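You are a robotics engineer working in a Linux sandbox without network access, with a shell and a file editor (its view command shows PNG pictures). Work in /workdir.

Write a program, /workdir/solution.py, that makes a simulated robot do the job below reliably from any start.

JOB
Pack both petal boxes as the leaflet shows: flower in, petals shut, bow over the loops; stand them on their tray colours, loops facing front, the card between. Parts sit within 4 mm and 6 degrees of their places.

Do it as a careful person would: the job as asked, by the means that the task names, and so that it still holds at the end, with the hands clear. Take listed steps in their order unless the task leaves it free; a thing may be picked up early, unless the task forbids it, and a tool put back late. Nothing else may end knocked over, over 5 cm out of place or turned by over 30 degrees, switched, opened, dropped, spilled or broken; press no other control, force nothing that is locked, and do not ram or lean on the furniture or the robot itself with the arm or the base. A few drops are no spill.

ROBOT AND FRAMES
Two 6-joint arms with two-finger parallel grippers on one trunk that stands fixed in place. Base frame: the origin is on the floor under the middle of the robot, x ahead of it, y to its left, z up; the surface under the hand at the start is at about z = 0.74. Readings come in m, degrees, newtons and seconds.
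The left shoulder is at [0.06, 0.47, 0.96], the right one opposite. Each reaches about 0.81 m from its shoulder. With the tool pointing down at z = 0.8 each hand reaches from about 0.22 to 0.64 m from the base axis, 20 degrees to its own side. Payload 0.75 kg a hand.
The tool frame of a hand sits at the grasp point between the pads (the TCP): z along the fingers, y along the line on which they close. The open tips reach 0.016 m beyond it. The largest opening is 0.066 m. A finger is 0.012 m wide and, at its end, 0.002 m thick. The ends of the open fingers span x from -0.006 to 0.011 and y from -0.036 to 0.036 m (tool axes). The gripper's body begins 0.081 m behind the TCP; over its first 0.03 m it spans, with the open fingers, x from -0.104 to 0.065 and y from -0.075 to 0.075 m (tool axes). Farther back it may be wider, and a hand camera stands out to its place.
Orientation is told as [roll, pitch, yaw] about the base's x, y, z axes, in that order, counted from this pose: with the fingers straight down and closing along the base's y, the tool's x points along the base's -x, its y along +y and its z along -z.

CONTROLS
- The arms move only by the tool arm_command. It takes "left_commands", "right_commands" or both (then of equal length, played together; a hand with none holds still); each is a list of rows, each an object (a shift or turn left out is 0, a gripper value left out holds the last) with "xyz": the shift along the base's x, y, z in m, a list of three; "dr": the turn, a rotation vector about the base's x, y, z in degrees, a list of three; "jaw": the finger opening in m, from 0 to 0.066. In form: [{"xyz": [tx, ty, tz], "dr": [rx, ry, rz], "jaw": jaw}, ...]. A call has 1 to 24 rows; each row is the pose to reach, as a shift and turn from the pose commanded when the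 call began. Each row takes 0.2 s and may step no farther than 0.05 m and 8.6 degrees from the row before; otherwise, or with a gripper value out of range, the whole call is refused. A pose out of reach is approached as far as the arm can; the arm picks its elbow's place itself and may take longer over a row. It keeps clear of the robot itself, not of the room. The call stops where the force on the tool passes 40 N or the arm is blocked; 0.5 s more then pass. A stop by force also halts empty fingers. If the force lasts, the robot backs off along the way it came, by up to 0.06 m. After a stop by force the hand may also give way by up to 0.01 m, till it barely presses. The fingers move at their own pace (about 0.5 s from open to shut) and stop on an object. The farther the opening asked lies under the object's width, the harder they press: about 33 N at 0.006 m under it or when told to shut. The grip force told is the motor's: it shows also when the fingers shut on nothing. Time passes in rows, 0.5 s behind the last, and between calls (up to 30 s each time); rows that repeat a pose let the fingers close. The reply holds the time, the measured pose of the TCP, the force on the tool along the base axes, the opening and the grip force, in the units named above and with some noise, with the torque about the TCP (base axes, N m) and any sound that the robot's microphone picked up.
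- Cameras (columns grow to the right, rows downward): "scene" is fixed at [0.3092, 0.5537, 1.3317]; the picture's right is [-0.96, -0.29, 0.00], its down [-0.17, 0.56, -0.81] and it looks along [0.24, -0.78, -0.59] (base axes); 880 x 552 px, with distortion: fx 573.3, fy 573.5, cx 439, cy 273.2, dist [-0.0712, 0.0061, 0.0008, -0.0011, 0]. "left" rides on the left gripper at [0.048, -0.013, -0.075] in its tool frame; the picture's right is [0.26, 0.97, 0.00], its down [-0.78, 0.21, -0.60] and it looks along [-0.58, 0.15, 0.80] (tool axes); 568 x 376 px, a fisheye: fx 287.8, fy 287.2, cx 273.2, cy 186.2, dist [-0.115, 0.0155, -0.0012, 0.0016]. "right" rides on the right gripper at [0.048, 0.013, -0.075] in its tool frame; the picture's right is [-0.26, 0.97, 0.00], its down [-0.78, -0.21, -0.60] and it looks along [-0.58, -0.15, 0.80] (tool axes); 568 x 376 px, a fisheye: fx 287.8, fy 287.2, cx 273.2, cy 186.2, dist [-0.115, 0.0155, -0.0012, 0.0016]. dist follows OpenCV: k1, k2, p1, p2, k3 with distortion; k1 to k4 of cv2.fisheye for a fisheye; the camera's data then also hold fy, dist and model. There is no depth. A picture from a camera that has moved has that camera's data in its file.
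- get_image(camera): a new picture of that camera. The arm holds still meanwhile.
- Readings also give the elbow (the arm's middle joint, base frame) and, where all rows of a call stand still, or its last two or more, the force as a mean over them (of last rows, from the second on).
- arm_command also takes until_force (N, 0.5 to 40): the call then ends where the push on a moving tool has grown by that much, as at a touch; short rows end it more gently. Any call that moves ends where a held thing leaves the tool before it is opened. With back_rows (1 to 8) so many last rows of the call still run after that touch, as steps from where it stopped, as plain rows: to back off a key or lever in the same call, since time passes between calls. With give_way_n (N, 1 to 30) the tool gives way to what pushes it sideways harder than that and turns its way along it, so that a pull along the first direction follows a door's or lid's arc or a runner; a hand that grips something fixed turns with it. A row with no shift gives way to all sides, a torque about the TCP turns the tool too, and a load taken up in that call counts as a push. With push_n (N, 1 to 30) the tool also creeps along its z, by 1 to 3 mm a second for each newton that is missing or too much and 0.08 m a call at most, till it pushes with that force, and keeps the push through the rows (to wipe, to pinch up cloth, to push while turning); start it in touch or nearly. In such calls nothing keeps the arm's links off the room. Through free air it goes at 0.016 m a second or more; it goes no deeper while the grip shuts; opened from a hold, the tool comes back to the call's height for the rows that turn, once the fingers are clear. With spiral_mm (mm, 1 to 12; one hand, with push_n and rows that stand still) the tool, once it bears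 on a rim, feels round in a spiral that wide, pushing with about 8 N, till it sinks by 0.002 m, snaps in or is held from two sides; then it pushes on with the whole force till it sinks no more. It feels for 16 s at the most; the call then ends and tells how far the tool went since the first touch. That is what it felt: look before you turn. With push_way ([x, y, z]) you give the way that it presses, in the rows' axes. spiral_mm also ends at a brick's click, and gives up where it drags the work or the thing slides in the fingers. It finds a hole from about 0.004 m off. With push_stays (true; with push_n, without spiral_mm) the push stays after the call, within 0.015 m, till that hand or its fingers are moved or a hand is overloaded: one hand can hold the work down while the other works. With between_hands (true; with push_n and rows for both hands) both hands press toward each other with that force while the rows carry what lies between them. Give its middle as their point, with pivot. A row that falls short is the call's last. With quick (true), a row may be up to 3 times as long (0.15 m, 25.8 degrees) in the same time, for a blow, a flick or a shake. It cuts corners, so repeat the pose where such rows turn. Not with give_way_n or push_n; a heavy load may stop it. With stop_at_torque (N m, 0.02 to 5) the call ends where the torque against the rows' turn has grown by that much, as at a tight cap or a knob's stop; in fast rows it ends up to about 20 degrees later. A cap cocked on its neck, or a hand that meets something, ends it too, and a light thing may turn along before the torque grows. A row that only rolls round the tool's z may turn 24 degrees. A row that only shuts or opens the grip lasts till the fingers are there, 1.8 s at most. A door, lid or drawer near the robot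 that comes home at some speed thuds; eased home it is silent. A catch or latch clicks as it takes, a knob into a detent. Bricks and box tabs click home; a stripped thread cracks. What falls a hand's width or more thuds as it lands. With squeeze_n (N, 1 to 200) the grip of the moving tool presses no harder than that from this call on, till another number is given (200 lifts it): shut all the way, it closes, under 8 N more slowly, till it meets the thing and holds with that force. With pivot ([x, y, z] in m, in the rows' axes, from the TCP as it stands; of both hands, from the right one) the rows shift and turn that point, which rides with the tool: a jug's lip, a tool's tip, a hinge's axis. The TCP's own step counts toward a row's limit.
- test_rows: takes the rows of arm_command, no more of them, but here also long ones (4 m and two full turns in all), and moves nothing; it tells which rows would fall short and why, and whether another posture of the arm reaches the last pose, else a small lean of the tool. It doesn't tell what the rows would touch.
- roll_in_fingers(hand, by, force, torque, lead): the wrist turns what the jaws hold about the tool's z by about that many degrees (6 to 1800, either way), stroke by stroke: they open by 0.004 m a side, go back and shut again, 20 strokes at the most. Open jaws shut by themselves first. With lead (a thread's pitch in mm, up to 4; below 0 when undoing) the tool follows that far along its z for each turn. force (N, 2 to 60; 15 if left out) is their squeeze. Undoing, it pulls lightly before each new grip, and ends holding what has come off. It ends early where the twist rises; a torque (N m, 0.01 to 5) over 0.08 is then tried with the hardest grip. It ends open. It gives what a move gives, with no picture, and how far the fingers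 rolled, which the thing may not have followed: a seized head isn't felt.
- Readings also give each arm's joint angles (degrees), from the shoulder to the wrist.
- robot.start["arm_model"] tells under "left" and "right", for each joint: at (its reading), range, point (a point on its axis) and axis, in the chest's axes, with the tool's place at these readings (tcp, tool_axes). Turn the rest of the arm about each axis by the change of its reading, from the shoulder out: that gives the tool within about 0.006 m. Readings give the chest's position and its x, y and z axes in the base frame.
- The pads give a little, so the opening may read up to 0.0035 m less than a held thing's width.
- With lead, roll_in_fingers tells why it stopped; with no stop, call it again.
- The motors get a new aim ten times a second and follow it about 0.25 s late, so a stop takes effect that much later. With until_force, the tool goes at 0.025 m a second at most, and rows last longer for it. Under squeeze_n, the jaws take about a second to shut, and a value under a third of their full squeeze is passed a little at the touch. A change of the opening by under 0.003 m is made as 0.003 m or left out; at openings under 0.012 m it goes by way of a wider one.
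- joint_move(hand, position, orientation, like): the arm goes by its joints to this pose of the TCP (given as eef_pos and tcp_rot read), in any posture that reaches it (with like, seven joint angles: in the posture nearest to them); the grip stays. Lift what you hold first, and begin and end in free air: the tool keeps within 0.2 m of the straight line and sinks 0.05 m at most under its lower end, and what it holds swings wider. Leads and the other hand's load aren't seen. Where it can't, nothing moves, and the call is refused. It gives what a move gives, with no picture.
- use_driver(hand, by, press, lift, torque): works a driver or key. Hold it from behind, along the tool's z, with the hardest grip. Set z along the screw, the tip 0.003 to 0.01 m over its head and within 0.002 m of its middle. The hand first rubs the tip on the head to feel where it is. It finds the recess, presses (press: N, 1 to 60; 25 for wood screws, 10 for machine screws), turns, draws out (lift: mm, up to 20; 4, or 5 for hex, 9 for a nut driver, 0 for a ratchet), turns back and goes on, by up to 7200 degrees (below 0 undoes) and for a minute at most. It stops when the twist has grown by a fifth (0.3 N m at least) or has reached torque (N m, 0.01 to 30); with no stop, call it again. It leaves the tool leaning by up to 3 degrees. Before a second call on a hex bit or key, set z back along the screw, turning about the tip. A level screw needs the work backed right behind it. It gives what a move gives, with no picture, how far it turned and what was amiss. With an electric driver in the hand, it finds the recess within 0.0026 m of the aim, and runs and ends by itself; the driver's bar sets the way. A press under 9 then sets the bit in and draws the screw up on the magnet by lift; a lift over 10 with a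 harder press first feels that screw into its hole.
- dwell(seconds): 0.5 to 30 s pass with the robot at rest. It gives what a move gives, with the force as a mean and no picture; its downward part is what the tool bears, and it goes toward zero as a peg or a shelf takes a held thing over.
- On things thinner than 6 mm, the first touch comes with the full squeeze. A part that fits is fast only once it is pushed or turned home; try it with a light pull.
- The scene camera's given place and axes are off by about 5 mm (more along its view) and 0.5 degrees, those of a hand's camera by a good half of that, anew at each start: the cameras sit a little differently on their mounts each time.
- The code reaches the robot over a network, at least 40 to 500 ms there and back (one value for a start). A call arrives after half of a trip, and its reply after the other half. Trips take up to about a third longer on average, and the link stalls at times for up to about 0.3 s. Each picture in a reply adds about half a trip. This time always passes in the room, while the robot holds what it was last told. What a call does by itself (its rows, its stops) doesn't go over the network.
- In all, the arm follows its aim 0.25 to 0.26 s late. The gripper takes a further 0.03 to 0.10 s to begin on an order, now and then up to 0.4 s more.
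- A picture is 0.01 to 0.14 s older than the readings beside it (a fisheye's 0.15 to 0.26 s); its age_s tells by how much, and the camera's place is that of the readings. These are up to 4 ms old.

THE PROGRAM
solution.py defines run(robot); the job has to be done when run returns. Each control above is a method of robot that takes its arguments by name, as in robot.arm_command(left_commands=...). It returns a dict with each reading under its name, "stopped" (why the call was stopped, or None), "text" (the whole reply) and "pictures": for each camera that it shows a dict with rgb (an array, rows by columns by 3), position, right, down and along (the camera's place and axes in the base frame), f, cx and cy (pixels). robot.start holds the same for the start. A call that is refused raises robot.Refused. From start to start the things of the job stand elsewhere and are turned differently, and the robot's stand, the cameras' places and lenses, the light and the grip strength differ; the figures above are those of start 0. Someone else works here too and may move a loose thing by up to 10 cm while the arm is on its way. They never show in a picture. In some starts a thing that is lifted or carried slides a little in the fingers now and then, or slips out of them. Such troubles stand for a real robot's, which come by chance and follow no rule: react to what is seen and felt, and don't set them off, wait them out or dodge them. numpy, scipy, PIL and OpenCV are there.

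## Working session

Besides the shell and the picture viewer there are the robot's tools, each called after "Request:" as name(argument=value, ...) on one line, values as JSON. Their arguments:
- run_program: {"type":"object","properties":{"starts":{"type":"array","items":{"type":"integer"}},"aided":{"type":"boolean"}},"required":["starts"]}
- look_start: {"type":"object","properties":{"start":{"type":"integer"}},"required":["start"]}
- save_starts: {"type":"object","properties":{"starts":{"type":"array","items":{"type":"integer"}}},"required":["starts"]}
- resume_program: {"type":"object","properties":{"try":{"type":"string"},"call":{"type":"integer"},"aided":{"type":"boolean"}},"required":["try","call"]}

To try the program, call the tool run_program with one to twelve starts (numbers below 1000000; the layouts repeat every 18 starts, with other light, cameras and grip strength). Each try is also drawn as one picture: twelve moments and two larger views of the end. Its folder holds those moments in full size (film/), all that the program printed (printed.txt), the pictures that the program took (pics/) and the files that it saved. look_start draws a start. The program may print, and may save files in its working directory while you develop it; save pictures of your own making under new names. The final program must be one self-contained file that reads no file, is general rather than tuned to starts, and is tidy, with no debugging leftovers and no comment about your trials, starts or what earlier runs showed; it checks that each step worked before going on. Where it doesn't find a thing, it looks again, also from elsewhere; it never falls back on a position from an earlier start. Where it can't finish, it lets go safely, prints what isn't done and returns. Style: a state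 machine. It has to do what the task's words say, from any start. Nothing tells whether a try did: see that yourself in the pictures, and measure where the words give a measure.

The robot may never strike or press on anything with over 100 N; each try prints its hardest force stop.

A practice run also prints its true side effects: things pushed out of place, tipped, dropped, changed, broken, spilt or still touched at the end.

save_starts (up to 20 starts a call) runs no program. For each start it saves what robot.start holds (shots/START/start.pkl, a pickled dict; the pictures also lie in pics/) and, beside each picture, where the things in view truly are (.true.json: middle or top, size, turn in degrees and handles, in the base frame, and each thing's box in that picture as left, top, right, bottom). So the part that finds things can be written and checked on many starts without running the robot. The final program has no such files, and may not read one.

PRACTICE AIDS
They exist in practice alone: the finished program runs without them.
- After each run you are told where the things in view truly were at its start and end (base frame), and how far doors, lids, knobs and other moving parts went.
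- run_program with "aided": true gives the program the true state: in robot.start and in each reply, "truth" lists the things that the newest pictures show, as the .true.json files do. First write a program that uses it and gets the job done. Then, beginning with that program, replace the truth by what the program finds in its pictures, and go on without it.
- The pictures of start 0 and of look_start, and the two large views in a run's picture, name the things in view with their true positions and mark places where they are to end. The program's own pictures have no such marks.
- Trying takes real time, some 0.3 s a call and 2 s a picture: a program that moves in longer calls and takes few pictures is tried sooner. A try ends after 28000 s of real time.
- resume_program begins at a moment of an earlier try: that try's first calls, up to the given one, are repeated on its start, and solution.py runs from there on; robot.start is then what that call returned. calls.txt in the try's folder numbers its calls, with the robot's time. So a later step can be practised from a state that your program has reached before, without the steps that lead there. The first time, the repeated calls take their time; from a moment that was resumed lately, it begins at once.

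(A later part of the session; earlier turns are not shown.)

```bash
cd /workdir && cat src/e_run.py; ls runs | tail -5; cat runs/087*/printed.txt | tail -80
```

```text
# ---------------------------------------------------------------- the state machine

class State(Enum):
    WAKE = "cameras calibrated"
    SURVEY = "parts found"
    CLEAR = "room made for the tray"
    FETCH_TRAY = "tray within reach of both hands"
    SET_OUT = "{} box set out"
    FLOWER = "flower in the {} box"
    SINK = "{} box's petals raised"
    SHUT = "petals shut"
    BOW = "bow over the {} box's loops"
    SEAT = "packed boxes in their pockets"
    STAND = "boxes on their colours, loops facing front"
    CARD = "card between the boxes"
    UPRIGHT = "card upright"
    TIGHTEN = "petals shut at the end"
    CHECK = "last check"
    RECOVER = "hands emptied after a trouble"
    FINISH = "hands clear"
    END = ""


Task = namedtuple("Task", "state colour", defaults=[None])
PLAN = [Task(State.WAKE), Task(State.SURVEY), Task(State.CLEAR), Task(State.FETCH_TRAY),
        *[Task(state, colour) for colour in POCKET_AT for state in (State.SET_OUT, State.FLOWER, State.SINK)],
        Task(State.SHUT), *[Task(State.BOW, colour) for colour in POCKET_AT], Task(State.SEAT), Task(State.STAND),
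        Task(State.CARD), Task(State.UPRIGHT), Task(State.TIGHTEN), Task(State.CHECK)]
TRIES = 5       # how often one task may fail before the job is given up


class Job:
    """Goes from task to task of the plan; a trouble leads by way of RECOVER back to the first that is not done."""

    def __init__(self, robot):
        self.packer = packer = Packer(robot)
        self.amiss = (Trouble, robot.Refused, np.linalg.LinAlgError)
        self.task, self.done, self.failures = PLAN[0], set(), Counter()
        self.actions = {
            State.WAKE: packer.wake, State.SURVEY: packer.survey, State.CLEAR: packer.clear,
            State.FETCH_TRAY: packer.fetch_tray, State.SET_OUT: packer.set_out, State.FLOWER: packer.flower,
            State.SINK: packer.sink, State.SHUT: packer.shut, State.BOW: packer.bow, State.SEAT: packer.seat,
            State.STAND: packer.stand, State.CARD: packer.card, State.UPRIGHT: packer.upright,
            State.TIGHTEN: packer.tighten, State.CHECK: self.check, State.RECOVER: self.recover,
            State.FINISH: packer.let_all_go}

    def check(self):
        """Touching the card eases the petals, so they are then tightened and checked once more."""
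        if self.packer.upright():
            self.done.discard(Task(State.TIGHTEN))
            raise Trouble("the card had leant over")

    def recover(self):
        """Things may have moved, and a bow only goes over loops that are still together."""
        if self.left_to_do()[0].state is State.BOW:
            self.done.discard(Task(State.SHUT))
        self.done -= {Task(State.SURVEY), Task(State.CLEAR), Task(State.FETCH_TRAY), Task(State.SEAT)}
        self.packer.let_all_go()
        self.packer.home()

    def left_to_do(self):
        return [task for task in PLAN if task not in self.done]

    def following(self, task, worked):
        """The task that comes after one which has worked or failed."""
        may_retry = not worked and self.failures[task] < TRIES
        if task.state is State.FINISH:
            return task if may_retry else Task(State.END)
        if may_retry:
            return Task(State.RECOVER)
        return self.left_to_do()[0] if worked and self.left_to_do() else Task(State.FINISH)

    def step(self):
        task = self.task
        try:
            self.actions[task.state](*filter(None, [task.colour]))
        except self.amiss as trouble:
            print(f"{task.state.name}: {trouble}")
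            self.failures[task] += 1
            self.task = self.following(task, worked=False)
        else:
            self.done.add(task)
            self.task = self.following(task, worked=True)


def run(robot):
    job = Job(robot)
    while job.task.state is not State.END:
        job.step()
    undone = [task.state.value.format(task.colour) for task in job.left_to_do()]
    if undone:
        print("Not done: " + "; ".join(undone))
    else:
        print("Both boxes are packed and on the tray, the card between them.")
086_start264
086_start266
086_start289
086_start298
087_start264
SINK: the pink box does not show on the tray
SINK: the pink box does not show on the tray
SINK: the pink box does not show on the tray
SINK: the pink box does not show on the tray
SINK: the pink box does not show on the tray
```

```bash
cd /workdir && cat runs/087_start264/notes.txt | cut -c1-260 | head -90; cat dev/x.py
```

```text
  c205 r pink box: fit 100 sight 98 sur 1 [334.7 -90.7 759.4  88.9   0.3  -2.7  72.2  72.7  71.3  65.3] true [338 -94 757] yaw 89.0 tilt 2.0 [70.6, 72.6, 70.3, 65.4]
  c213 r pink box: fit 35 sight 100 sur 1 [330.6 -89.6 746.   89.1  -0.3  -0.6   8.7  14.8  16.2  16.6] true [339 -93 754] yaw 89.0 tilt 10.0 [13.0, 41.5, 22.2, 65.4]
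  c213 r pink box: fit 35 sight 100 sur 3 [330.9 -89.9 748.8  88.8  -0.5  -0.1  10.3  29.6  24.3  23.5] true [339 -93 754] yaw 89.0 tilt 10.0 [13.0, 41.5, 22.2, 65.4]
  c213 r pink box: fit 21 sight 98 sur 1 [330.8 -90.  751.9  88.3  -0.3  -0.4  36.   42.3  39.6  38.4] true [339 -93 754] yaw 89.0 tilt 10.0 [13.0, 41.5, 22.2, 65.4]
  c213 r pink box: fit 36 sight 96 sur 5 [332.9 -90.3 754.8  87.5  -0.4  -0.6  55.   46.3  54.7  59.1] true [339 -93 754] yaw 89.0 tilt 10.0 [13.0, 41.5, 22.2, 65.4]
  c213 r pink box: fit 22 sight 99 sur 1 [330.9 -90.6 756.1  89.2  -0.2  -0.5  70.   71.5  68.5  66.3] true [339 -93 754] yaw 89.0 tilt 10.0 [13.0, 41.5, 22.2, 65.4]
  c213 r pink box: fit 30 sight 100 sur 3 [330.6 -90.5 751.5  88.4  -7.8   0.1   5.5  19.9  58.4  15.1] true [339 -93 754] yaw 89.0 tilt 10.0 [13.0, 41.5, 22.2, 65.4]
  c213 r pink box: fit 93 sight 97 sur 13 [332.9 -90.7 753.5  88.7  -0.2  -9.3  13.2  41.3  22.2  65.9] true [339 -93 754] yaw 89.0 tilt 10.0 [13.0, 41.5, 22.2, 65.4]
  c213 r pink box: fit 25 sight 94 sur 8 [327.4 -89.6 752.3  87.6   7.3  -2.2  58.   23.7  18.   18.5] true [339 -93 754] yaw 89.0 tilt 10.0 [13.0, 41.5, 22.2, 65.4]
  c213 r pink box: fit 48 sight 100 sur 2 [330.8 -90.5 751.5  88.8   0.4   7.2  13.5  48.6  11.7  25.2] true [339 -93 754] yaw 89.0 tilt 10.0 [13.0, 41.5, 22.2, 65.4]
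  c226 r pink box: fit 80 sight 100 sur 1 [330.5 -90.4 753.9  89.6  -0.6  -7.3   9.5  39.1  25.3  66.8] true [335 -93 753] yaw 89.0 tilt 7.0 [8.0, 26.8, 26.2, 66.5]
  c234 r pink box: fit 60 sight 100 sur 5 [329.  -90.7 746.7  90.6  -0.1  -0.9  12.3  25.9  12.8  23.1] true [333 -93 751] yaw 89.0 tilt 5.0 [13.0, 22.5, 21.7, 49.7]
  c234 r pink box: fit 71 sight 100 sur 9 [329.  -91.  749.7  89.6  -0.3  -3.8  13.4  22.8  22.1  29.3] true [333 -93 751] yaw 89.0 tilt 5.0 [13.0, 22.5, 21.7, 49.7]
  c234 r pink box: fit 37 sight 97 sur 2 [330.6 -90.6 751.7  88.9   0.1   0.1  36.   28.8  37.   43.4] true [333 -93 751] yaw 89.0 tilt 5.0 [13.0, 22.5, 21.7, 49.7]
  c234 r pink box: fit 29 sight 94 sur 1 [328.8 -90.7 755.2  90.3   0.   -0.2  54.9  53.   53.6  47.2] true [333 -93 751] yaw 89.0 tilt 5.0 [13.0, 22.5, 21.7, 49.7]
  c234 r pink box: fit 17 sight 96 sur 1 [328.9 -91.1 756.1  89.8   0.1   0.1  70.   67.5  69.1  66.9] true [333 -93 751] yaw 89.0 tilt 5.0 [13.0, 22.5, 21.7, 49.7]
  c234 r pink box: fit 38 sight 100 sur 4 [328.5 -91.1 751.9  90.3  -7.6   0.3   7.6  23.4  54.8  20. ] true [333 -93 751] yaw 89.0 tilt 5.0 [13.0, 22.5, 21.7, 49.7]
  c234 r pink box: fit 94 sight 98 sur 4 [330.2 -90.6 751.8  89.8   0.3  -5.5  13.5  22.9  21.6  50. ] true [333 -93 751] yaw 89.0 tilt 5.0 [13.0, 22.5, 21.7, 49.7]
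  c234 r pink box: fit 41 sight 95 sur 6 [328.3 -89.8 752.2  88.6   7.1  -2.8  58.   20.9  16.8  15.5] true [333 -93 751] yaw 89.0 tilt 5.0 [13.0, 22.5, 21.7, 49.7]
  c234 r pink box: fit 39 sight 100 sur 2 [328.2 -90.6 752.2  89.8   0.1   7.8  13.1  55.9  11.   27.8] true [333 -93 751] yaw 89.0 tilt 5.0 [13.0, 22.5, 21.7, 49.7]
  c247 r pink box: fit 23 sight 99 sur 6 [328.1 -90.2 752.2  85.8   1.3  -6.9   3.8  33.   19.6  56.9] true [319 -93 757] yaw 89.0 tilt 8.0 [45.3, 68.8, 39.7, 78.3]
  c247 r pink box: fit 10 sight 94 sur 1 [328.2 -90.6 746.   89.4   0.   -0.6   9.5  11.4  15.   16.8] true [319 -93 757] yaw 89.0 tilt 8.0 [45.3, 68.8, 39.7, 78.3]
  c247 r pink box: fit 11 sight 100 sur 3 [327.8 -89.7 748.7  87.7  -0.4  -0.7  20.   22.   19.1  19.8] true [319 -93 757] yaw 89.0 tilt 8.0 [45.3, 68.8, 39.7, 78.3]
  c247 r pink box: fit 24 sight 91 sur 3 [328.  -89.7 752.   88.   -0.2  -0.6  42.2  43.5  36.3  40.8] true [319 -93 757] yaw 89.0 tilt 8.0 [45.3, 68.8, 39.7, 78.3]
  c247 r pink box: fit 29 sight 96 sur 5 [327.1 -90.3 754.8  87.3   0.1  -0.2  53.8  62.1  55.4  57.1] true [319 -93 757] yaw 89.0 tilt 8.0 [45.3, 68.8, 39.7, 78.3]
  c247 r pink box: fit 48 sight 98 sur 11 [325.2 -90.5 756.4  88.2  -0.2  -0.5  70.6  76.2  68.3  67.1] true [319 -93 757] yaw 89.0 tilt 8.0 [45.3, 68.8, 39.7, 78.3]
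  c247 r pink box: fit 13 sight 99 sur 2 [327.7 -90.4 751.9  88.5  -8.3  -0.5  25.7  14.8  55.5  11.9] true [319 -93 757] yaw 89.0 tilt 8.0 [45.3, 68.8, 39.7, 78.3]
  c247 r pink box: fit 15 sight 100 sur 3 [328.  -89.7 751.6  88.   -0.1  -8.   14.2  27.4  19.3  59.8] true [319 -93 757] yaw 89.0 tilt 8.0 [45.3, 68.8, 39.7, 78.3]
  c247 r pink box: fit 8 sight 93 sur 1 [329.4 -90.3 752.   90.    8.1   0.3  53.4  17.7  24.2  19.5] true [319 -93 757] yaw 89.0 tilt 8.0 [45.3, 68.8, 39.7, 78.3]
  c247 r pink box: fit 18 sight 100 sur 2 [328.4 -90.  751.8  87.8   0.2   7.6  14.1  64.5  16.2  21.9] true [319 -93 757] yaw 89.0 tilt 8.0 [45.3, 68.8, 39.7, 78.3]
  c247 r pink box: fit 24 sight 99 sur 6 [328.1 -90.2 752.1  85.9   1.3  -6.9   2.6  33.1  19.6  57. ] true [319 -93 757] yaw 89.0 tilt 8.0 [45.3, 68.8, 39.7, 78.3]
!! SINK: the pink box does not show on the tray
== call 247 t 454 real 375 SINK pink -> RECOVER
== call 254 t 466 real 384 RECOVER  -> SURVEY
== call 255 t 466 real 386 SURVEY  -> CLEAR
== call 255 t 466 real 386 CLEAR  -> FETCH_TRAY
== call 255 t 466 real 386 FETCH_TRAY  -> SINK
  c258 r pink box: fit 24 sight 99 sur 5 [327.5 -90.  751.9  85.9   1.2  -6.4   5.9  32.9  19.8  59.3] true [319 -93 757] yaw 89.0 tilt 8.0 [45.3, 68.8, 39.7, 78.3]
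  c258 r pink box: fit 7 sight 95 sur 1 [328.1 -90.7 746.1  88.9  -0.   -0.5  12.   11.2  14.7  15.4] true [319 -93 757] yaw 89.0 tilt 8.0 [45.3, 68.8, 39.7, 78.3]
  c258 r pink box: fit 9 sight 100 sur 2 [327.8 -89.7 748.7  87.9  -0.3  -0.6  20.   22.1  18.5  18.6] true [319 -93 757] yaw 89.0 tilt 8.0 [45.3, 68.8, 39.7, 78.3]
  c258 r pink box: fit 24 sight 95 sur 3 [328.1 -89.7 751.9  87.8  -0.2  -0.4  42.1  42.5  36.3  40.5] true [319 -93 757] yaw 89.0 tilt 8.0 [45.3, 68.8, 39.7, 78.3]
  c258 r pink box: fit 31 sight 97 sur 6 [327.2 -90.4 754.7  87.2   0.2  -0.1  45.3  62.4  56.1  56.8] true [319 -93 757] yaw 89.0 tilt 8.0 [45.3, 68.8, 39.7, 78.3]
  c258 r pink box: fit 45 sight 99 sur 11 [325.3 -90.5 756.5  88.2  -0.1  -0.5  69.3  76.5  68.6  67.4] true [319 -93 757] yaw 89.0 tilt 8.0 [45.3, 68.8, 39.7, 78.3]
  c258 r pink box: fit 11 sight 99 sur 2 [327.5 -90.5 752.   88.7  -8.2  -0.6  26.1  16.7  56.6  13.1] true [319 -93 757] yaw 89.0 tilt 8.0 [45.3, 68.8, 39.7, 78.3]
  c258 r pink box: fit 13 sight 100 sur 3 [328.  -89.9 751.7  87.8  -0.2  -8.1  15.2  28.2  18.8  60.4] true [319 -93 757] yaw 89.0 tilt 8.0 [45.3, 68.8, 39.7, 78.3]
  c258 r pink box: fit 9 sight 95 sur 2 [329.3 -90.6 752.1  90.2   8.1   0.2  52.5  17.1  24.   23.4] true [319 -93 757] yaw 89.0 tilt 8.0 [45.3, 68.8, 39.7, 78.3]
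  c258 r pink box: fit 17 sight 100 sur 2 [328.4 -90.  751.8  87.6   0.1   7.7  13.3  64.9  12.   22.6] true [319 -93 757] yaw 89.0 tilt 8.0 [45.3, 68.8, 39.7, 78.3]
  c258 r pink box: fit 24 sight 99 sur 5 [327.5 -90.  751.9  85.9   1.2  -6.4   5.9  32.9  19.8  59.3] true [319 -93 757] yaw 89.0 tilt 8.0 [45.3, 68.8, 39.7, 78.3]
!! SINK: the pink box does not show on the tray
== call 258 t 472 real 392 SINK pink -> RECOVER
== call 265 t 484 real 400 RECOVER  -> SURVEY
== call 266 t 484 real 402 SURVEY  -> CLEAR
== call 266 t 484 real 402 CLEAR  -> FETCH_TRAY
== call 266 t 484 real 402 FETCH_TRAY  -> SINK
  c269 r pink box: fit 24 sight 100 sur 4 [327.2 -89.9 751.8  86.    1.4  -6.3   9.2  31.8  20.   59.9] true [319 -93 757] yaw 89.0 tilt 8.0 [45.3, 68.8, 39.7, 78.3]
  c269 r pink box: fit 9 sight 97 sur 1 [328.1 -90.6 746.   89.   -0.1  -0.5  12.   12.5  14.8  15.5] true [319 -93 757] yaw 89.0 tilt 8.0 [45.3, 68.8, 39.7, 78.3]
  c269 r pink box: fit 10 sight 100 sur 2 [327.9 -89.7 748.8  87.7  -0.2  -0.5  20.   21.3  18.1  19. ] true [319 -93 757] yaw 89.0 tilt 8.0 [45.3, 68.8, 39.7, 78.3]
  c269 r pink box: fit 22 sight 92 sur 3 [328.  -89.8 752.   88.   -0.3  -0.4  42.   44.2  36.2  40.5] true [319 -93 757] yaw 89.0 tilt 8.0 [45.3, 68.8, 39.7, 78.3]
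  c269 r pink box: fit 29 sight 97 sur 5 [327.2 -90.4 754.8  87.3   0.1  -0.1  55.   62.6  56.1  56.9] true [319 -93 757] yaw 89.0 tilt 8.0 [45.3, 68.8, 39.7, 78.3]
  c269 r pink box: fit 46 sight 98 sur 11 [325.2 -90.5 756.6  88.2  -0.4  -0.6  70.5  76.   69.2  67.3] true [319 -93 757] yaw 89.0 tilt 8.0 [45.3, 68.8, 39.7, 78.3]
  c269 r pink box: fit 11 sight 99 sur 2 [327.6 -90.5 751.9  88.6  -8.2  -0.5  25.7  16.3  56.6  12.5] true [319 -93 757] yaw 89.0 tilt 8.0 [45.3, 68.8, 39.7, 78.3]
  c269 r pink box: fit 15 sight 100 sur 3 [328.1 -89.9 751.6  87.8  -0.2  -8.1  14.3  27.7  18.   59.9] true [319 -93 757] yaw 89.0 tilt 8.0 [45.3, 68.8, 39.7, 78.3]
  c269 r pink box: fit 10 sight 94 sur 1 [329.4 -90.3 752.   90.2   8.    0.3  58.   17.8  24.5  20.1] true [319 -93 757] yaw 89.0 tilt 8.0 [45.3, 68.8, 39.7, 78.3]
  c269 r pink box: fit 19 sight 100 sur 3 [328.5 -90.1 751.9  87.6  -0.    7.8  10.9  65.   11.6  24.5] true [319 -93 757] yaw 89.0 tilt 8.0 [45.3, 68.8, 39.7, 78.3]
  c269 r pink box: fit 24 sight 100 sur 4 [327.2 -89.9 751.8  85.9   1.4  -6.2  10.   31.8  20.   60. ] true [319 -93 757] yaw 89.0 tilt 8.0 [45.3, 68.8, 39.7, 78.3]
!! SINK: the pink box does not show on the tray
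== call 269 t 490 real 408 SINK pink -> RECOVER
== call 276 t 502 real 416 RECOVER  -> SURVEY
== call 277 t 502 real 418 SURVEY  -> CLEAR
== call 277 t 502 real 418 CLEAR  -> FETCH_TRAY
== call 277 t 502 real 418 FETCH_TRAY  -> SINK
  c280 r pink box: fit 28 sight 100 sur 4 [327.1 -89.8 751.7  85.9   1.3  -5.9  11.7  32.1  20.1  59.7] true [319 -93 757] yaw 89.0 tilt 8.0 [45.3, 68.8, 39.7, 78.3]
  c280 r pink box: fit 7 sight 97 sur 1 [328.1 -90.3 745.9  89.2  -0.   -0.5  12.   11.3  15.9  11. ] true [319 -93 757] yaw 89.0 tilt 8.0 [45.3, 68.8, 39.7, 78.3]
  c280 r pink box: fit 10 sight 100 sur 3 [327.8 -89.7 748.7  87.8  -0.3  -0.6  20.   23.7  18.7  20.5] true [319 -93 757] yaw 89.0 tilt 8.0 [45.3, 68.8, 39.7, 78.3]
  c280 r pink box: fit 24 sight 92 sur 3 [328.2 -89.7 752.   87.9  -0.3  -0.5  42.2  42.4  36.2  40.3] true [319 -93 757] yaw 89.0 tilt 8.0 [45.3, 68.8, 39.7, 78.3]
  c280 r pink box: fit 29 sight 96 sur 5 [327.2 -90.4 754.8  87.3   0.   -0.1  55.   62.4  56.2  57.1] true [319 -93 757] yaw 89.0 tilt 8.0 [45.3, 68.8, 39.7, 78.3]
  c280 r pink box: fit 46 sight 98 sur 11 [325.3 -90.5 756.5  88.2  -0.2  -0.6  70.5  76.1  68.   67.4] true [319 -93 757] yaw 89.0 tilt 8.0 [45.3, 68.8, 39.7, 78.3]
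  c280 r pink box: fit 12 sight 99 sur 2 [327.7 -90.5 751.9  88.5  -8.2  -0.6  25.8  17.4  55.9  12.6] true [319 -93 757] yaw 89.0 tilt 8.0 [45.3, 68.8, 39.7, 78.3]
  c280 r pink box: fit 18 sight 100 sur 4 [328.  -90.1 751.5  87.2   0.1  -7.9   9.9  29.3  18.7  60.6] true [319 -93 757] yaw 89.0 tilt 8.0 [45.3, 68.8, 39.7, 78.3]
  c280 r pink box: fit 9 sight 97 sur 1 [329.7 -90.5 752.   89.8   8.    0.3  56.8  18.1  24.3  21. ] true [319 -93 757] yaw 89.0 tilt 8.0 [45.3, 68.8, 39.7, 78.3]
  c280 r pink box: fit 19 sight 100 sur 3 [328.4 -90.1 751.8  87.6   0.1   7.7   9.1  64.9  12.6  24.4] true [319 -93 757] yaw 89.0 tilt 8.0 [45.3, 68.8, 39.7, 78.3]
  c280 r pink box: fit 28 sight 100 sur 4 [327.1 -89.8 751.7  85.9   1.3  -5.8  11.7  32.1  20.1  59.7] true [319 -93 757] yaw 89.0 tilt 8.0 [45.3, 68.8, 39.7, 78.3]
!! SINK: the pink box does not show on the tray
== call 280 t 509 real 424 SINK pink -> RECOVER
== call 287 t 520 real 433 RECOVER  -> SURVEY
== call 288 t 520 real 435 SURVEY  -> CLEAR
== call 288 t 520 real 435 CLEAR  -> FETCH_TRAY
== call 288 t 520 real 435 FETCH_TRAY  -> SINK
  c291 r pink box: fit 25 sight 100 sur 4 [326.9 -89.8 751.8  86.    1.3  -5.9   1.9  34.7  20.   59.9] true [319 -93 757] yaw 89.0 tilt 8.0 [45.3, 68.8, 39.7, 78.3]
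  c291 r pink box: fit 5 sight 94 sur 0 [328.6 -90.8 746.1  89.3   0.1  -0.2  12.   12.9  12.3  13.6] true [319 -93 757] yaw 89.0 tilt 8.0 [45.3, 68.8, 39.7, 78.3]


# ---- development harness
import pickle,traceback,time,sys
np.set_printoptions(precision=2,suppress=True,linewidth=200)
LOG=[]; TRUTH={}; MISS=[]
TN={'green box':'green favour box','pink box':'pink favour box','tray':'wooden favour tray','rose':'yellow wax rose','peony':'purple wax peony','card':'greeting card'}
def _truth(r):
    bows=[t for t in r.get('truth',[]) or [] if t['name']=='ribbon bow']
    for t in r.get('truth',[]) or []:
        if t['name']!='ribbon bow': TRUTH[t['name']]=t
    if len(bows)==2: TRUTH['bow0'],TRUTH['bow1']=bows
    elif bows:
        t=bows[0]; ks=[k for k in TRUTH if k.startswith('bow')]; d=[np.linalg.norm(np.array(TRUTH[k]['centre'])-t['centre']) for k in ks]
        TRUTH[ks[int(np.argmin(d))] if len(ks)==2 or (d and min(d)<0.01) else 'bow%d'%len(ks)]=t
class Spy:
    def __init__(s,robot):
        s.r=robot; s.start=robot.start; s.Refused=robot.Refused; s.last=robot.start; s.n=0; _truth(robot.start); s.p=None
        LOG.append(('start',{k:v for k,v in robot.start.items() if k!='text'}))
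    def __getattr__(s,name):
        f=getattr(s.r,name)
        def call(**kw):
            r=f(**kw); s.n+=1; _truth(r)
            if name=='get_image':
                pic=dict(r['pictures'][kw['camera']]); pic['rgb']=cv2.imencode('.jpg',pic['rgb'],[1,97,cv2.IMWRITE_JPEG_SAMPLING_FACTOR,cv2.IMWRITE_JPEG_SAMPLING_FACTOR_444])[1]
                w=s.p.world; LOG.append(('pic',kw['camera'],'c%d %s'%(s.n,sys._getframe(2).f_code.co_name),pic,{k:v for k,v in s.last.items() if k not in('pictures','text','truth')},dict(TRUTH),(dict(w.at),w.x.copy(),w.P.copy(),dict(s.p.eyes.sightings),set(s.p.eyes.loose),s.p.holding and tuple(s.p.holding[:2])+(tuple(s.p.holding[2]),s.p.holding[3]))))
            elif 'left_eef_pos' in r:
                s.last=r; LOG.append(('move',{k:v for k,v in r.items() if k not in('pictures','text')},name,kw,s.n))
                extra={k:v for k,v in r.items() if k not in s.start and 'allow a turn' not in k and 'mean force' not in k and k not in('truth','stopped')}
                if extra or r['stopped']: note('  call',s.n,'stopped',r['stopped'],extra)
            return r
        return call
def note(*a): print(*a,file=open('notes.txt','a'))
def tru(n,near=None):
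    ts=[t for k,t in TRUTH.items() if k==TN.get(n) or n.endswith('bow') and k.startswith('bow')]
    return None if not ts else ts[0] if near is None else min(ts,key=lambda t:np.linalg.norm(near[:2]-t['centre'][:2]))
def petals(col):
    x=TRUTH[col+' favour box']; out=[None]*4
    for n in ('left','right','front loop','back loop'):
        t=TRUTH.get(f'{col} box {n} petal')
        if t: out[int(round((heading(np.subtract(t['pivot'],x['centre']))-x['yaw'])/90))%4]=t['now']
    return out
def tinfo(n,v):
    t=tru(n,v)
    if t is None: return ''
    return 'true %s yaw %.1f tilt %.1f %s'%(np.round(np.multiply(t['centre'],1e3)).astype(int),t['yaw'],t.get('tilt',0),petals(n.split()[0]) if 'box' in n else '')
def watch(p):
    spy=p.robot; spy.p=p; acc=p.eyes.accept; fit=p.world.fit
    def fit2(view,name,start,reaches):
        f=fit(view,name,start,reaches); v=f.x[p.world.at[name]]
        if sys._getframe(2).f_code.co_name!='take_in' and sys._getframe(3).f_code.co_name!='take_in':
            note(f'  c{spy.n} {view.camera[0]} {name}: fit {f.fitting*100:.0f} sight {f.in_sight*100:.0f} sur {f.surprise:.0f}',np.round(np.r_[v[:3]*1e3,v[3:]],1),tinfo(name,v))
        return f
    p.world.fit=fit2
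    play=p.arms.play
    def play2(plans,free=True,**o):
        r=play(plans,free,**o)
        for h,pl in plans.items(): MISS.append((spy.n,h,free,len(pl),tip_of(p.arms[h].pose)-tip_of(forward(h,pl[-1][0])),p.arms[h].q+p.arms[h].offset-pl[-1][0]))
        return r
    p.arms.play=play2
JOB=[None]
def dump(p,tag):
    d={k:v for k,v in p.__dict__.items() if k not in('robot','arms','eyes','world','last_view','holding')}
    j=JOB[0]; enc=lambda t:(t.state.name,t.colour)
    pickle.dump((d,p.world.at,p.world.x,p.world.P,p.eyes.sightings,p.eyes.loose,p.eyes.wood,{h:(a.command,a.learnt) for h,a in p.arms.arm.items()},dict(TRUTH),p.robot.n,(enc(j.task),[enc(t) for t in j.done]),p.eyes.fallen),open('s%d.pkl'%p.robot.n,'wb'))
    note('== call',p.robot.n,'t %.0f'%p.robot.last['time_s'],'real %.0f'%(time.time()-T0),tag)
def undump(p,fn):
    D=pickle.load(open(fn,'rb'))
    d,p.world.at,p.world.x,p.world.P,p.eyes.sightings,p.eyes.loose,p.eyes.wood,A,T,p.robot.n=D[:10]; p.__dict__.update(d); p.holding=None
    TRUTH.update(T); p.eyes.uncalibrated=set(); p.eyes.fallen=D[11] if len(D)>11 else set()
    for h in A: p.arms[h].command,p.arms[h].learnt=A[h]; p.arms[h].offset=p.world.offset(h)
    if len(D)>10: dec=lambda t:Task(State[t[0]],t[1]); JOB[0].task=dec(D[10][0]); JOB[0].done=set(map(dec,D[10][1]))
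T0=time.time(); _print=print
def print(*a,**k):
    _print(*a,**k)
    if 'file' not in k: note('!!',*a)
def verdict():
    try:
        t=TRUTH['wooden favour tray']; R=Rz(t['yaw']); rel=lambda x,o:np.round((np.subtract(x['centre'],o)@R)[:2]*1e3).astype(int).tolist()
        out=['tray %s %d'%(t['centre'][:2],t['yaw'])]
        for c,f in FLOWER_OF.items():
            b=TRUTH[c+' favour box']; fl=TRUTH[TN[f]]; bw=tru('bow',np.array(b['centre']))
            out.append('%s %s z%d yaw %d tilt %d %s fl %s z%d t%d bow %s z%d y%d t%d'%(c[0],rel(b,t['centre']+R@[POCKET_AT[c],0,0]),b['centre'][2]*1e3-740,wrap(b['yaw']-t['yaw']-90,180),b['tilt'],petals(c),rel(fl,b['centre']),round((fl['centre'][2]-b['centre'][2])*1e3),fl['tilt'],rel(bw,b['centre']),round((bw['centre'][2]-b['centre'][2])*1e3),wrap(bw['yaw']-b['yaw'],180),bw['tilt']))
        k=TRUTH['greeting card']; out.append('card %s z%d y%d t%d'%(rel(k,t['centre']),round(k['centre'][2]*1e3-740),wrap(k['yaw']-t['yaw'],180),k['tilt']))
        return ' | '.join(out)
    except Exception as e: return repr(e)
def drive(p,until=None,most=5):
    j=JOB[0]
    while j.task.state is not State.END and j.task!=until and sum(j.failures.values())<most:
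        t=j.task; j.step(); dump(p,'%s %s -> %s'%(t.state.name,t.colour or '',j.task.state.name))
    p.eyes.view('scene'); note('END',verdict())
def run(robot):
    JOB[0]=Job(Spy(robot)); p=JOB[0].packer; watch(p)
    try: main(p)
    except Exception: note(traceback.format_exc()); _print(traceback.format_exc()[-400:])
    finally: pickle.dump(LOG,open('log.pkl','wb')); pickle.dump(MISS,open('miss.pkl','wb'))
def peek(p,tag,cam='scene'):
    if cam: p.eyes.view(cam)
    t=TRUTH['wooden favour tray']
    note(tag,'t %.0f'%p.robot.last['time_s'],'tray',t['centre'][:2],t['yaw'],*[(c[0],TRUTH[c+' favour box']['yaw'],petals(c)) for c in ('green','pink')])
def petals_as(col,yaw):
    x=TRUTH[col+' favour box']; out=[None]*4
    for n in ('left','right','front loop','back loop'):
        t=TRUTH.get(f'{col} box {n} petal')
        if t: out[int(round((heading(np.subtract(t['pivot'],x['centre']))-yaw)/90))%4]=t['now']
    return out
_sp=Packer.side_petals
def _sp2(p,colour):
    r=_sp(p,colour); v=p.world[colour+' box']; h=p.hand_of(colour)
    if TRUTH:
        t=TRUTH['wooden favour tray']; b=TRUTH[colour+' favour box']
        note('  G c%d t%.0f'%(p.robot.n,p.robot.last['time_s']),colour[0],r if r is None else np.round(r,1),'true',petals_as(colour,v[3]),'yaw',b['yaw'],'%.1f'%v[3],'tray',t['centre'][:2],t['yaw'],'hand',np.round(p.arms[h].pose[0]*1e3,1),'card',TRUTH.get('greeting card',{}).get('tilt'),'fl',np.round(np.subtract(TRUTH[TN[FLOWER_OF[colour]]]['centre'],b['centre'])[:2]*1e3))
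    else: note('  G c%d'%p.robot.n,colour[0],r if r is None else np.round(r,1))
    return r
Packer.side_petals=_sp2
_sc=Packer.see_card
def _sc2(p,hand,pose,turns):
    r=_sc(p,hand,pose,turns); k=TRUTH.get('greeting card')
    note('  CARD c%d'%p.robot.n,np.round(r[:2],1),np.round(p.world['card'][:3]*1e3,1),k and (k['centre'],k['yaw'],k['tilt'])); return r
Packer.see_card=_sc2
_wi=Packer.work_in
def _wi2(p,pose,depth):
    _wi(p,pose,depth); k=TRUTH.get('greeting card')
    note('  WORK c%d'%p.robot.n,p.holding.name,'held z %.1f'%(p.held_frame()[0][2]*1e3-740),k and (k['centre'],k['yaw'],k['tilt']))
Packer.work_in=_wi2
```

```bash
cd /workdir && cat src/c_moves.py
```

```text
# ---------------------------------------------------------------- where a hand can be

ORIGIN = np.zeros(3), np.eye(3)


def at_tip(tip, R):
    """The tool pose that has the fingers' ends at this point."""
    return np.asarray(tip, float) - R @ TIP, R


def tip_of(pose):
    return pose[0] + pose[1] @ TIP


def drawn_back(pose, by):
    return pose[0] - pose[1][:, 2] * by, pose[1]


def raised(pose, by):
    return pose[0] + UP * by, pose[1]


def no_lower(pose, height):
    return raised(pose, max(0.0, height - tip_of(pose)[2]))


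def unstretched(hand, pose):
    """The nearest pose in which the arm's elbow stays a little bent."""
    arm = pose[0] - HAND * pose[1][:, 2] - shoulder(hand)
    return pose[0] - arm * max(0, 1 - 0.602 / np.linalg.norm(arm)), pose[1]


def carried(pose, start, end):
    """Where a pose goes that rides on a frame which moves from start to end."""
    spin = end[1] @ start[1].T
    return end[0] + spin @ (pose[0] - start[0]), spin @ pose[1]


HAND_CORNERS = np.array([[x, y * side, z] for x, y, z in (
    (0.03, 0.075, -0.065), (-0.03, 0.075, -0.065), (0.03, 0.075, -0.11), (-0.03, 0.075, -0.11),
    (0.068, 0.03, -0.07), (0.068, 0.03, -0.11), (-0.112, 0.021, -0.1)) for side in (-1, 1)])
STAND_FRONT, STAND_TOP = 0.179, 0.864       # the robot's own stand, with a margin


def strain(hand, pose):
    """How awkward a pose is for an arm; infinite where the arm cannot take it."""
    found = postures(hand, *pose)
    wrist, corners = pose[0] - HAND * pose[1][:, 2], pose[0] + HAND_CORNERS @ pose[1].T
    if (not found or beyond_limits(found[0]) or abs(found[0][5]) > 162 or found[0][4] < 15 or wrist[0] < 0.19
            or np.any((corners[:, 0] < STAND_FRONT) & (corners[:, 2] < STAND_TOP))):
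        return np.inf
    stretch = np.linalg.norm(wrist - shoulder(hand))
    return (max(0, stretch - 0.52) / 0.04) ** 2 + (max(0, 0.25 - wrist[0]) / 0.05) ** 2 + (found[0][5] / 160) ** 4


def gap(pose, jaw, points):
    """About how far the hand stays from the points."""
    x, y, z = ((points - pose[0]) @ pose[1]).T
    y, back = np.abs(y) - jaw / 2, TIP[2] - z
    fingers = np.max([-0.0013 - 0.33 * back - x, x - 0.0088 - 0.21 * back, -y, y - 0.002 - 0.39 * back, -back], 0)
    body = np.max([np.abs(x) - 0.027, y - 0.045, 0.071 - back], 0)
    cameras = np.max([x - 0.068, -0.113 - x, y + jaw / 2 - 0.03, np.where(x > 0, 0.085, 0.11) - back], 0)
    return min(fingers.min(), body.min(), cameras.min())


def crowding(pose, jaw, points):
    room = gap(pose, jaw, points)
    return np.inf if room < 0.002 else (max(0, 0.012 - room) / 0.004) ** 2


def from_line(points, a, b):
    """The level distances of points from the line between a and b."""
    way = (b - a)[:2]
    t = np.clip((points[:, :2] - a[:2]) @ way / (way @ way + 1e-9), 0, 1)
    return np.linalg.norm(points[:, :2] - a[:2] - t[:, None] * way, axis=1)


# ---------------------------------------------------------------- how things are gripped

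Grip = namedtuple("Grip", "jaw squeeze widths release radius hang")
GRIPS = {"box": Grip(0.02, 10, (-1, 0.006), 0.02, 0.1, 0.035),
         "shut box": Grip(OPEN, 8, (0.049, 0.058), OPEN, 0.04, 0),
         "loops": Grip(0.026, 10, (-1, 0.007), 0.02, 0.04, 0),
         "flower": Grip(0.056, 6, (0.028, 0.041), 0.047, 0.02, 0),
         "bow": Grip(0.06, 8, (0.02, 0.056), 0.058, 0.03, 0),
         "card": Grip(0.024, 10, (-1, 0.005), 0.016, 0.036, 0.002),
         "tray": Grip(0.042, 10, (0.046, 0.067), 0.042, 0.14, 0)}
PACKED_GRIPS = GRIPS["shut box"], GRIPS["loops"]
# How far a thing's values may be off in the hand: the fingers centre and square it, but it may slide between them.
IN_HAND = {"flower": [0.004, 0.0015, 0.004, 0.1, 0.1, 0.1], "bow": [0.004, 0.0007, 0.004, 2, 1.5, 4],
           "box": [0.003, 0.001, 0.003, 2, 1.5, 3, 2, 2, 2, 2], "card": [0.006, 0.0003, 0.0007, 0.5, 0.5, 0.8, 0.0001]}
Transfer = namedtuple("Transfer", "cost hand pick goal")
Held = namedtuple("Held", "hand name grip inside")      # inside: the thing's frame in the tool's


def looking_distance(name):
    """How far a hand stands back from its grip on a thing to see all of it."""
    return 0.09 if kind_of(name) in ("box", "tray") else 0.07


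def leaning(point, low, axes, leans):
    """Grips about a point, leaning round the line on which the fingers close, with the tips down to low."""
    for R in (axes, axes @ Rz(180)):
        for lean in leans:
            tool = R @ Ry(lean)
            depth = (point[2] - low - 0.005 * abs(np.sin(np.radians(lean)))) / -tool[2, 2]
            yield (lean / 22) ** 2, at_tip(point + tool[:, 2] * depth, tool)


def petal_grips(box, k):
    """Grips on the end of a side petal."""
    (p, R), (origin, axes) = frame(box), petal_frame(k, box[6 + k])
    tip = p + R @ (origin + axes @ [0.0095, 0, 0.044])
    for roll in (90, -90):
        for lean in (0, 12, -12):
            yield (lean / 10) ** 2, at_tip(tip, pointing(box[3] + 90 * k + 180, 15, roll) @ Ry(lean))


def grips(name, values):
    """The poses in which a thing can be taken, each with a cost."""
    kind, (p, R) = kind_of(name), frame(values)
    if kind == "box":
        for k in (1, 3):
            yield from petal_grips(values, k)
    elif kind == "flower":
        waist, low = (0.015, 0.007) if name == "rose" else (0.008, 0.003)
        for toward in range(0, 180, 30):
            yield from leaning(p + UP * waist, p[2] + low, pointing(toward, 0), (0, 15, -15, 30, -30))
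    elif kind == "bow":
        for yaw, extra in ((0, 0), (90, 8)):
            axes = R @ Rz(yaw) @ DOWN
            for cost, pose in leaning(p + UP * 0.006, p[2] + 0.003, axes, (0, 12, -12, 24, -24, 36, -36)):
                yield cost + extra, pose
    elif kind == "card":
        for tilt in (0, 4, -4, 8, -8, 12, -12):
            axes = R @ turn([tilt, 0, 0]) @ DOWN
            for cost, pose in leaning(p + UP * 0.044, p[2] + 0.034, axes, (0, 10, -10, 20, -20, 30, -30)):
                yield cost + (tilt / 4) ** 2, pose
    else:
        for x in POCKET_AT.values():
            for diagonal in (45, -45):
                yield from leaning(p + R @ [x, 0, 0.013], p[2] + 0.008, R @ pointing(diagonal, 0), range(-40, 41, 10))


# The leaflet leans away at the back of the table, and other work lies at its left end.
LEAFLET = np.array([[0.63 + 0.55 * z, y, TABLE + z]
                    for z in np.arange(0.02, 0.27, 0.03) for y in np.arange(-0.24, 0.3, 0.03)])
OTHER_WORK = np.array([[x, y, TABLE + z]
                       for x in np.arange(0.22, 0.5, 0.02) for y, z in ((0.47, 0.03), (0.5, 0.06), (0.54, 0.06))])


class Hands:
    """Moves the hands round what stands on the table, and takes things from place to place."""

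    def __init__(self, robot):
        self.arms = Arms(robot)
        self.eyes = Eyes(robot, self.arms)
        self.world = self.eyes.world
        self.holder = None          # the frame of the card's holder
        self.holding = None
        self.taken_from = None      # the held thing's frame when it was taken
        self.slipped = False        # whether the robot has felt it leave the fingers
        self.packed = set()         # things that have become part of a box

    def points(self, name, values=None):
        """Points on a thing."""
        values = self.world[name] if values is None else values
        if name == "tray":
            return placed(TRAY, *frame(values))[1]
        return np.vstack([shape[1] for shape in looks_of(name, values, UP).values()])

    def obstacles(self, *but):
        known = [self.points(name) for name in THINGS if self.eyes.sightings[name] and name not in (*but, *self.packed)]
        return np.vstack(known + [LEAFLET, OTHER_WORK] + ([placed(HOLDER, *self.holder)[1]] if self.holder else []))

    def together(self, paths, step=0.02, **options):
        """Move hands through their waypoints."""
        stop = self.arms.play({hand: self.arms.plan(hand, path, step) for hand, path in paths.items()}, **options)
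        if stop:
            self.slipped |= "left the tool" in stop
            raise Trouble(f"a move was stopped: {stop}")

    def go(self, hand, *waypoints, **options):
        self.together({hand: waypoints}, **options)

    def hover(self, hand, pose):
        """Stop exactly at a pose in free air."""
        self.go(hand, pose, pose)
        self.arms.settle({hand: pose})

    def feel_down(self, hand, pose, depth):
        """Lower a hand from a pose in small steps, until something stops it or it has gone this deep."""
        stalls, height = 0, self.arms[hand].pose[0][2]
        while stalls < 2 and height > pose[0][2] - depth:
            self.go(hand, (np.r_[pose[0][:2], height - 0.0025], pose[1]), free=False)
            before, height = height, self.arms[hand].pose[0][2]
            stalls = stalls + 1 if before - height < 0.001 else 0

    def rest_pose(self, hand):
        return at_tip([0.27, -0.45 * SIDE[hand], TABLE + 0.2], pointing(0, 0))

    def park(self, hand):
        if np.linalg.norm(self.arms[hand].pose[0] - self.rest_pose(hand)[0]) > 0.03:
            self.travel(hand, self.rest_pose(hand), alone=False)

    def travel(self, hand, goal, jaw=OPEN, alone=True):
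        """Take an empty hand to a pose, over whatever stands between."""
        if alone:
            self.park(OTHER[hand])
        start, points = self.arms[hand].pose, self.obstacles()
        far = np.linalg.norm(start[0] - goal[0]) > 0.06 or np.linalg.norm(turn_of(goal[1] @ start[1].T)) > 25
        if not far:
            return self.go(hand, (*goal, jaw))
        self.eyes.new_posture(hand)
        near = (from_line(points, start[0], goal[0]) < 0.11) & (points[:, 2] < TABLE + 0.11) & (points[:, 0] < 0.63)
        height = max(points[near, 2], default=TABLE) + 0.04

        def aloft(pose):
            return unstretched(hand, no_lower(pose, height))
        start = self.arms[hand].pose
        out = unstretched(hand, drawn_back(start, min(0.05, max(0, height - tip_of(start)[2]))))
        a, b = (postures(hand, *aloft(pose))[0] for pose in (out, goal))
        fine = [aloft(forward(hand, a + (b - a) * t)) for t in np.linspace(0, 1, 41)]
        effort = np.cumsum([max(np.linalg.norm(p[0] - q[0]) / 0.038, np.linalg.norm(turn_of(p[1] @ q[1].T)) / 6.8)
                            for p, q in zip(fine, fine[1:])])
        shares = np.interp(np.linspace(0, effort[-1], int(effort[-1]) + 2), np.r_[0, effort], np.linspace(0, 1, 41))
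        across = [(*aloft(forward(hand, a + (b - a) * t)), jaw) for t in shares]
        self.go(hand, out, across[0][:2], *across, across[-1], (*goal, jaw), step=0.042)

    def look(self, hand, *names):
        """Take a picture with a hand's camera; gives those of the things that show."""
        view = self.eyes.view(hand)
        return [name for name in names if self.eyes.sight(view, name)]

    def carrying_height(self, name, points, a, b):
        """How high the fingers' ends have to be to take a thing over the points that lie between a and b."""
        kind = kind_of(name)
        points = points[points[:, 0] < 0.63]
        away = from_line(points, a, b) - 0.05 * (kind == "box")
        under = max(points[away < GRIPS[kind].radius + 0.012, 2], default=TABLE)
        beside = max(points[away < 0.12, 2], default=TABLE)
        return max(under + {"box": 0.04, "card": 0.036}.get(kind, 0.007) + GRIPS[kind].hang + 0.014, beside - 0.045)

    def route(self, hand, name, start, end):
        """Waypoints that carry a thing from one tool pose to above another, or None.

        The way is level; where the arm is too stretched for that, it first rises only as far as it must.
        """
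        points, lift, a, b = self.obstacles(name), GRIPS[kind_of(name)].hang + 0.02, tip_of(start), tip_of(end)
        level = max(self.carrying_height(name, points, a, b), a[2] + lift, b[2] + lift + 0.005)
        first = max(self.carrying_height(name, points, a, a + (b - a) * 0.3), a[2] + lift)
        spin = heading((end[1] @ start[1].T)[:, 0])
        rest = turn_of(end[1] @ (Rz(spin) @ start[1]).T)
        for low in (level, first):
            for way in (spin, spin - 360 * np.sign(spin)):
                count = int(max(np.linalg.norm((b - a)[:2]) / 0.026, abs(way) / 6.5)) + 1
                poses = [at_tip(np.r_[(a + (b - a) * t)[:2], np.interp(t, [0, 0.2], [low, level])],
                                turn(rest * t) @ Rz(way * t) @ start[1]) for t in np.linspace(0, 1, count + 1)]
                if (all(strain(hand, pose) < np.inf for pose in poses)
                        and self.arms[hand].joint_path(poses, postures(hand, *poses[0])[0])):
                    return poses
        return None

    def plan(self, name, goals, *hosts):
        """The easiest way to take a thing to one of the goals (cost, frame), or None; hosts are to receive it."""
        values, points = self.world[name], self.obstacles(name, *hosts)
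        kind, now = kind_of(name), frame(values)
        jaw, goals = GRIPS[kind].jaw, sorted(goals, key=lambda goal: goal[0])
        picks = []
        for cost, pose in grips(name, values):
            costs = {hand: cost + strain(hand, pose) + 0.2 * strain(hand, drawn_back(pose, 0.08)) for hand in SIDE}
            if min(costs.values()) < np.inf:
                near = crowding(pose, jaw, points)
                picks += [(cost + near, hand, pose) for hand, cost in costs.items()]
        best = Transfer(1e3, None, None, None)
        for cost, hand, pose in sorted(picks, key=lambda pick: pick[0]):
            for extra, goal in goals:
                if cost + extra >= best.cost:
                    break
                place = carried(pose, now, goal)
                total = cost + extra + strain(hand, place) + np.linalg.norm(turn_of(goal[1] @ now[1].T)) / 200
                if total < best.cost:
                    total += crowding(place, GRIPS[kind].release, points)
                if total < best.cost and (kind == "tray" or self.route(hand, name, pose, place)):
                    best = Transfer(total, hand, pose, goal)
        return best if best.hand else None

    def reach_for(self, name, goals, *hosts):
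        """Bring a hand before a thing and look at it there, until it is where the grip was planned for."""
        for _ in range(4):
            transfer = self.plan(name, goals, *hosts)
            if transfer is None:
                self.eyes.lose(name)
                raise Trouble(f"no grip takes the {name} where it is to go")
            before = frame(self.world[name])
            self.travel(transfer.hand, drawn_back(transfer.pick, looking_distance(name)))
            if not self.look(transfer.hand, name):
                self.eyes.lose(name)
                raise Trouble(f"the {name} is not where it was")
            now = frame(self.world[name])
            if np.linalg.norm(now[0] - before[0]) < 0.012 and np.linalg.norm(turn_of(now[1] @ before[1].T)) < 7:
                return transfer._replace(pick=carried(transfer.pick, before, now))
        raise Trouble(f"the {name} does not stay in place")

    def close_on(self, name, transfer, grip=None):
        hand, grip = transfer.hand, grip or GRIPS[kind_of(name)]
        before = (*drawn_back(transfer.pick, 0.028), grip.jaw)
        self.go(hand, before, before, before, squeeze_n=grip.squeeze)
        self.go(hand, transfer.pick, step=0.008)
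        width = self.arms.jaw(hand, OPEN if name == "tray" else 0, squeeze_n=grip.squeeze)
        if not grip.widths[0] < width < grip.widths[1]:
            self.arms.jaw(hand, grip.jaw)
            raise Trouble(f"the grip on the {name} is {width * 1000:.0f} mm wide")
        self.hold(hand, name, grip)

    def hold(self, hand, name, grip):
        """Note how a thing sits between the fingers."""
        self.taken_from, self.slipped = frame(self.world[name]), False
        p, R = carried(self.taken_from, self.arms[hand].pose, ORIGIN)
        self.holding = Held(hand, name, grip, (p * [1, 0, 1] if grip in PACKED_GRIPS else p, R))

    def still_held(self):
        """The fingers' width tells it, but not for thin card."""
        least = self.holding.grip.widths[0]
        return self.arms[self.holding.hand].width > least if least > 0 else not self.slipped

    def feel_held(self):
        if not self.still_held():
            raise Trouble(f"the {self.holding.name} has slipped out of the fingers")

    def held_frame(self):
        return carried(self.holding.inside, ORIGIN, self.arms[self.holding.hand].pose)

    def pose_for(self, goal):
        """The tool pose that puts the held thing into this frame."""
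        return carried(ORIGIN, self.holding.inside, goal)

    def expect(self, name, where, spread, more=None):
        """Believe a thing to be in this frame, give or take the spread of its six values and of its petals."""
        more = self.world[name][6:] if more is None else more
        self.world.put(name, np.r_[values_of(*where), more],
                       np.r_[spread[:6], [spread[6] if kind_of(name) == "box" else 0.0005] * len(more)])

    def check_held(self, *others):
        """Look how the thing sits in the fingers, and at others; gives whether all of them show."""
        hand, name, _, (p, R) = self.holding
        self.feel_held()
        kind, view = kind_of(name), self.eyes.view(hand)
        seen = [self.eyes.sight(view, other) for other in others]
        view.in_hand = True
        values = np.r_[values_of(DOWN @ p, DOWN @ R), [0] if kind == "card" else self.world[name][6:]]
        values[[1, 3, 4]] = 0, 90 * np.round(values[3] / 90), 0
        fit = self.eyes.attempt(view, name, values, np.array(IN_HAND[kind]), (24, 16, 10, 6, 4, 3))
        if fit.fitting < 0.5 or fit.in_sight < 0.2:
            return False
        inside = carried(frame(fit.x[self.world.at[name]]), self.world.camera(view, fit.x),
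                         mounted(hand, self.world[hand + " mount"]))
        self.holding = self.holding._replace(inside=inside)
        return all(seen)

    def work_in(self, pose, depth):
        """Lower the held thing from a tool pose by this depth; where it sticks, the hand circles ever wider."""
        hand = self.holding.hand
        radius, height = 0, self.arms[hand].pose[0][2]
        while height > pose[0][2] - depth and radius < 0.0025:
            ring = CIRCLE[::3] * radius if radius else [0]
            self.go(hand, *[(np.r_[pose[0][:2], height - 0.003] + shift, pose[1]) for shift in ring], free=False)
            before, height = height, self.arms[hand].pose[0][2]
            radius = 0 if before - height > 0.001 else radius + 0.001

    def carry(self, goal):
        """Lift the held thing and bring it over its goal."""
        hand, name = self.holding[:2]
        route = self.route(hand, name, self.arms[hand].pose, self.pose_for(goal))
        if route is None:
            raise Trouble(f"the {name} cannot be carried to its goal")
        self.eyes.loose.discard(name)
        self.go(hand, route[0], step=0.012)
        self.feel_held()
        self.eyes.new_posture(hand)
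        self.go(hand, *route, step=0.035)
        self.feel_held()

    def let_go(self, spread):
        """Open the fingers, draw the hand back and expect the thing where it was let go."""
        hand, name, grip, _ = self.holding
        where = self.held_frame()
        self.arms.jaw(hand, grip.release)
        self.holding = None
        pose = self.arms[hand].pose
        clear, away = (unstretched(hand, drawn_back(pose, by)) for by in (0.03, looking_distance(name)))
        self.go(hand, clear, step=0.01)
        self.go(hand, (*away, OPEN), squeeze_n=200)
        self.expect(name, where, spread)
```

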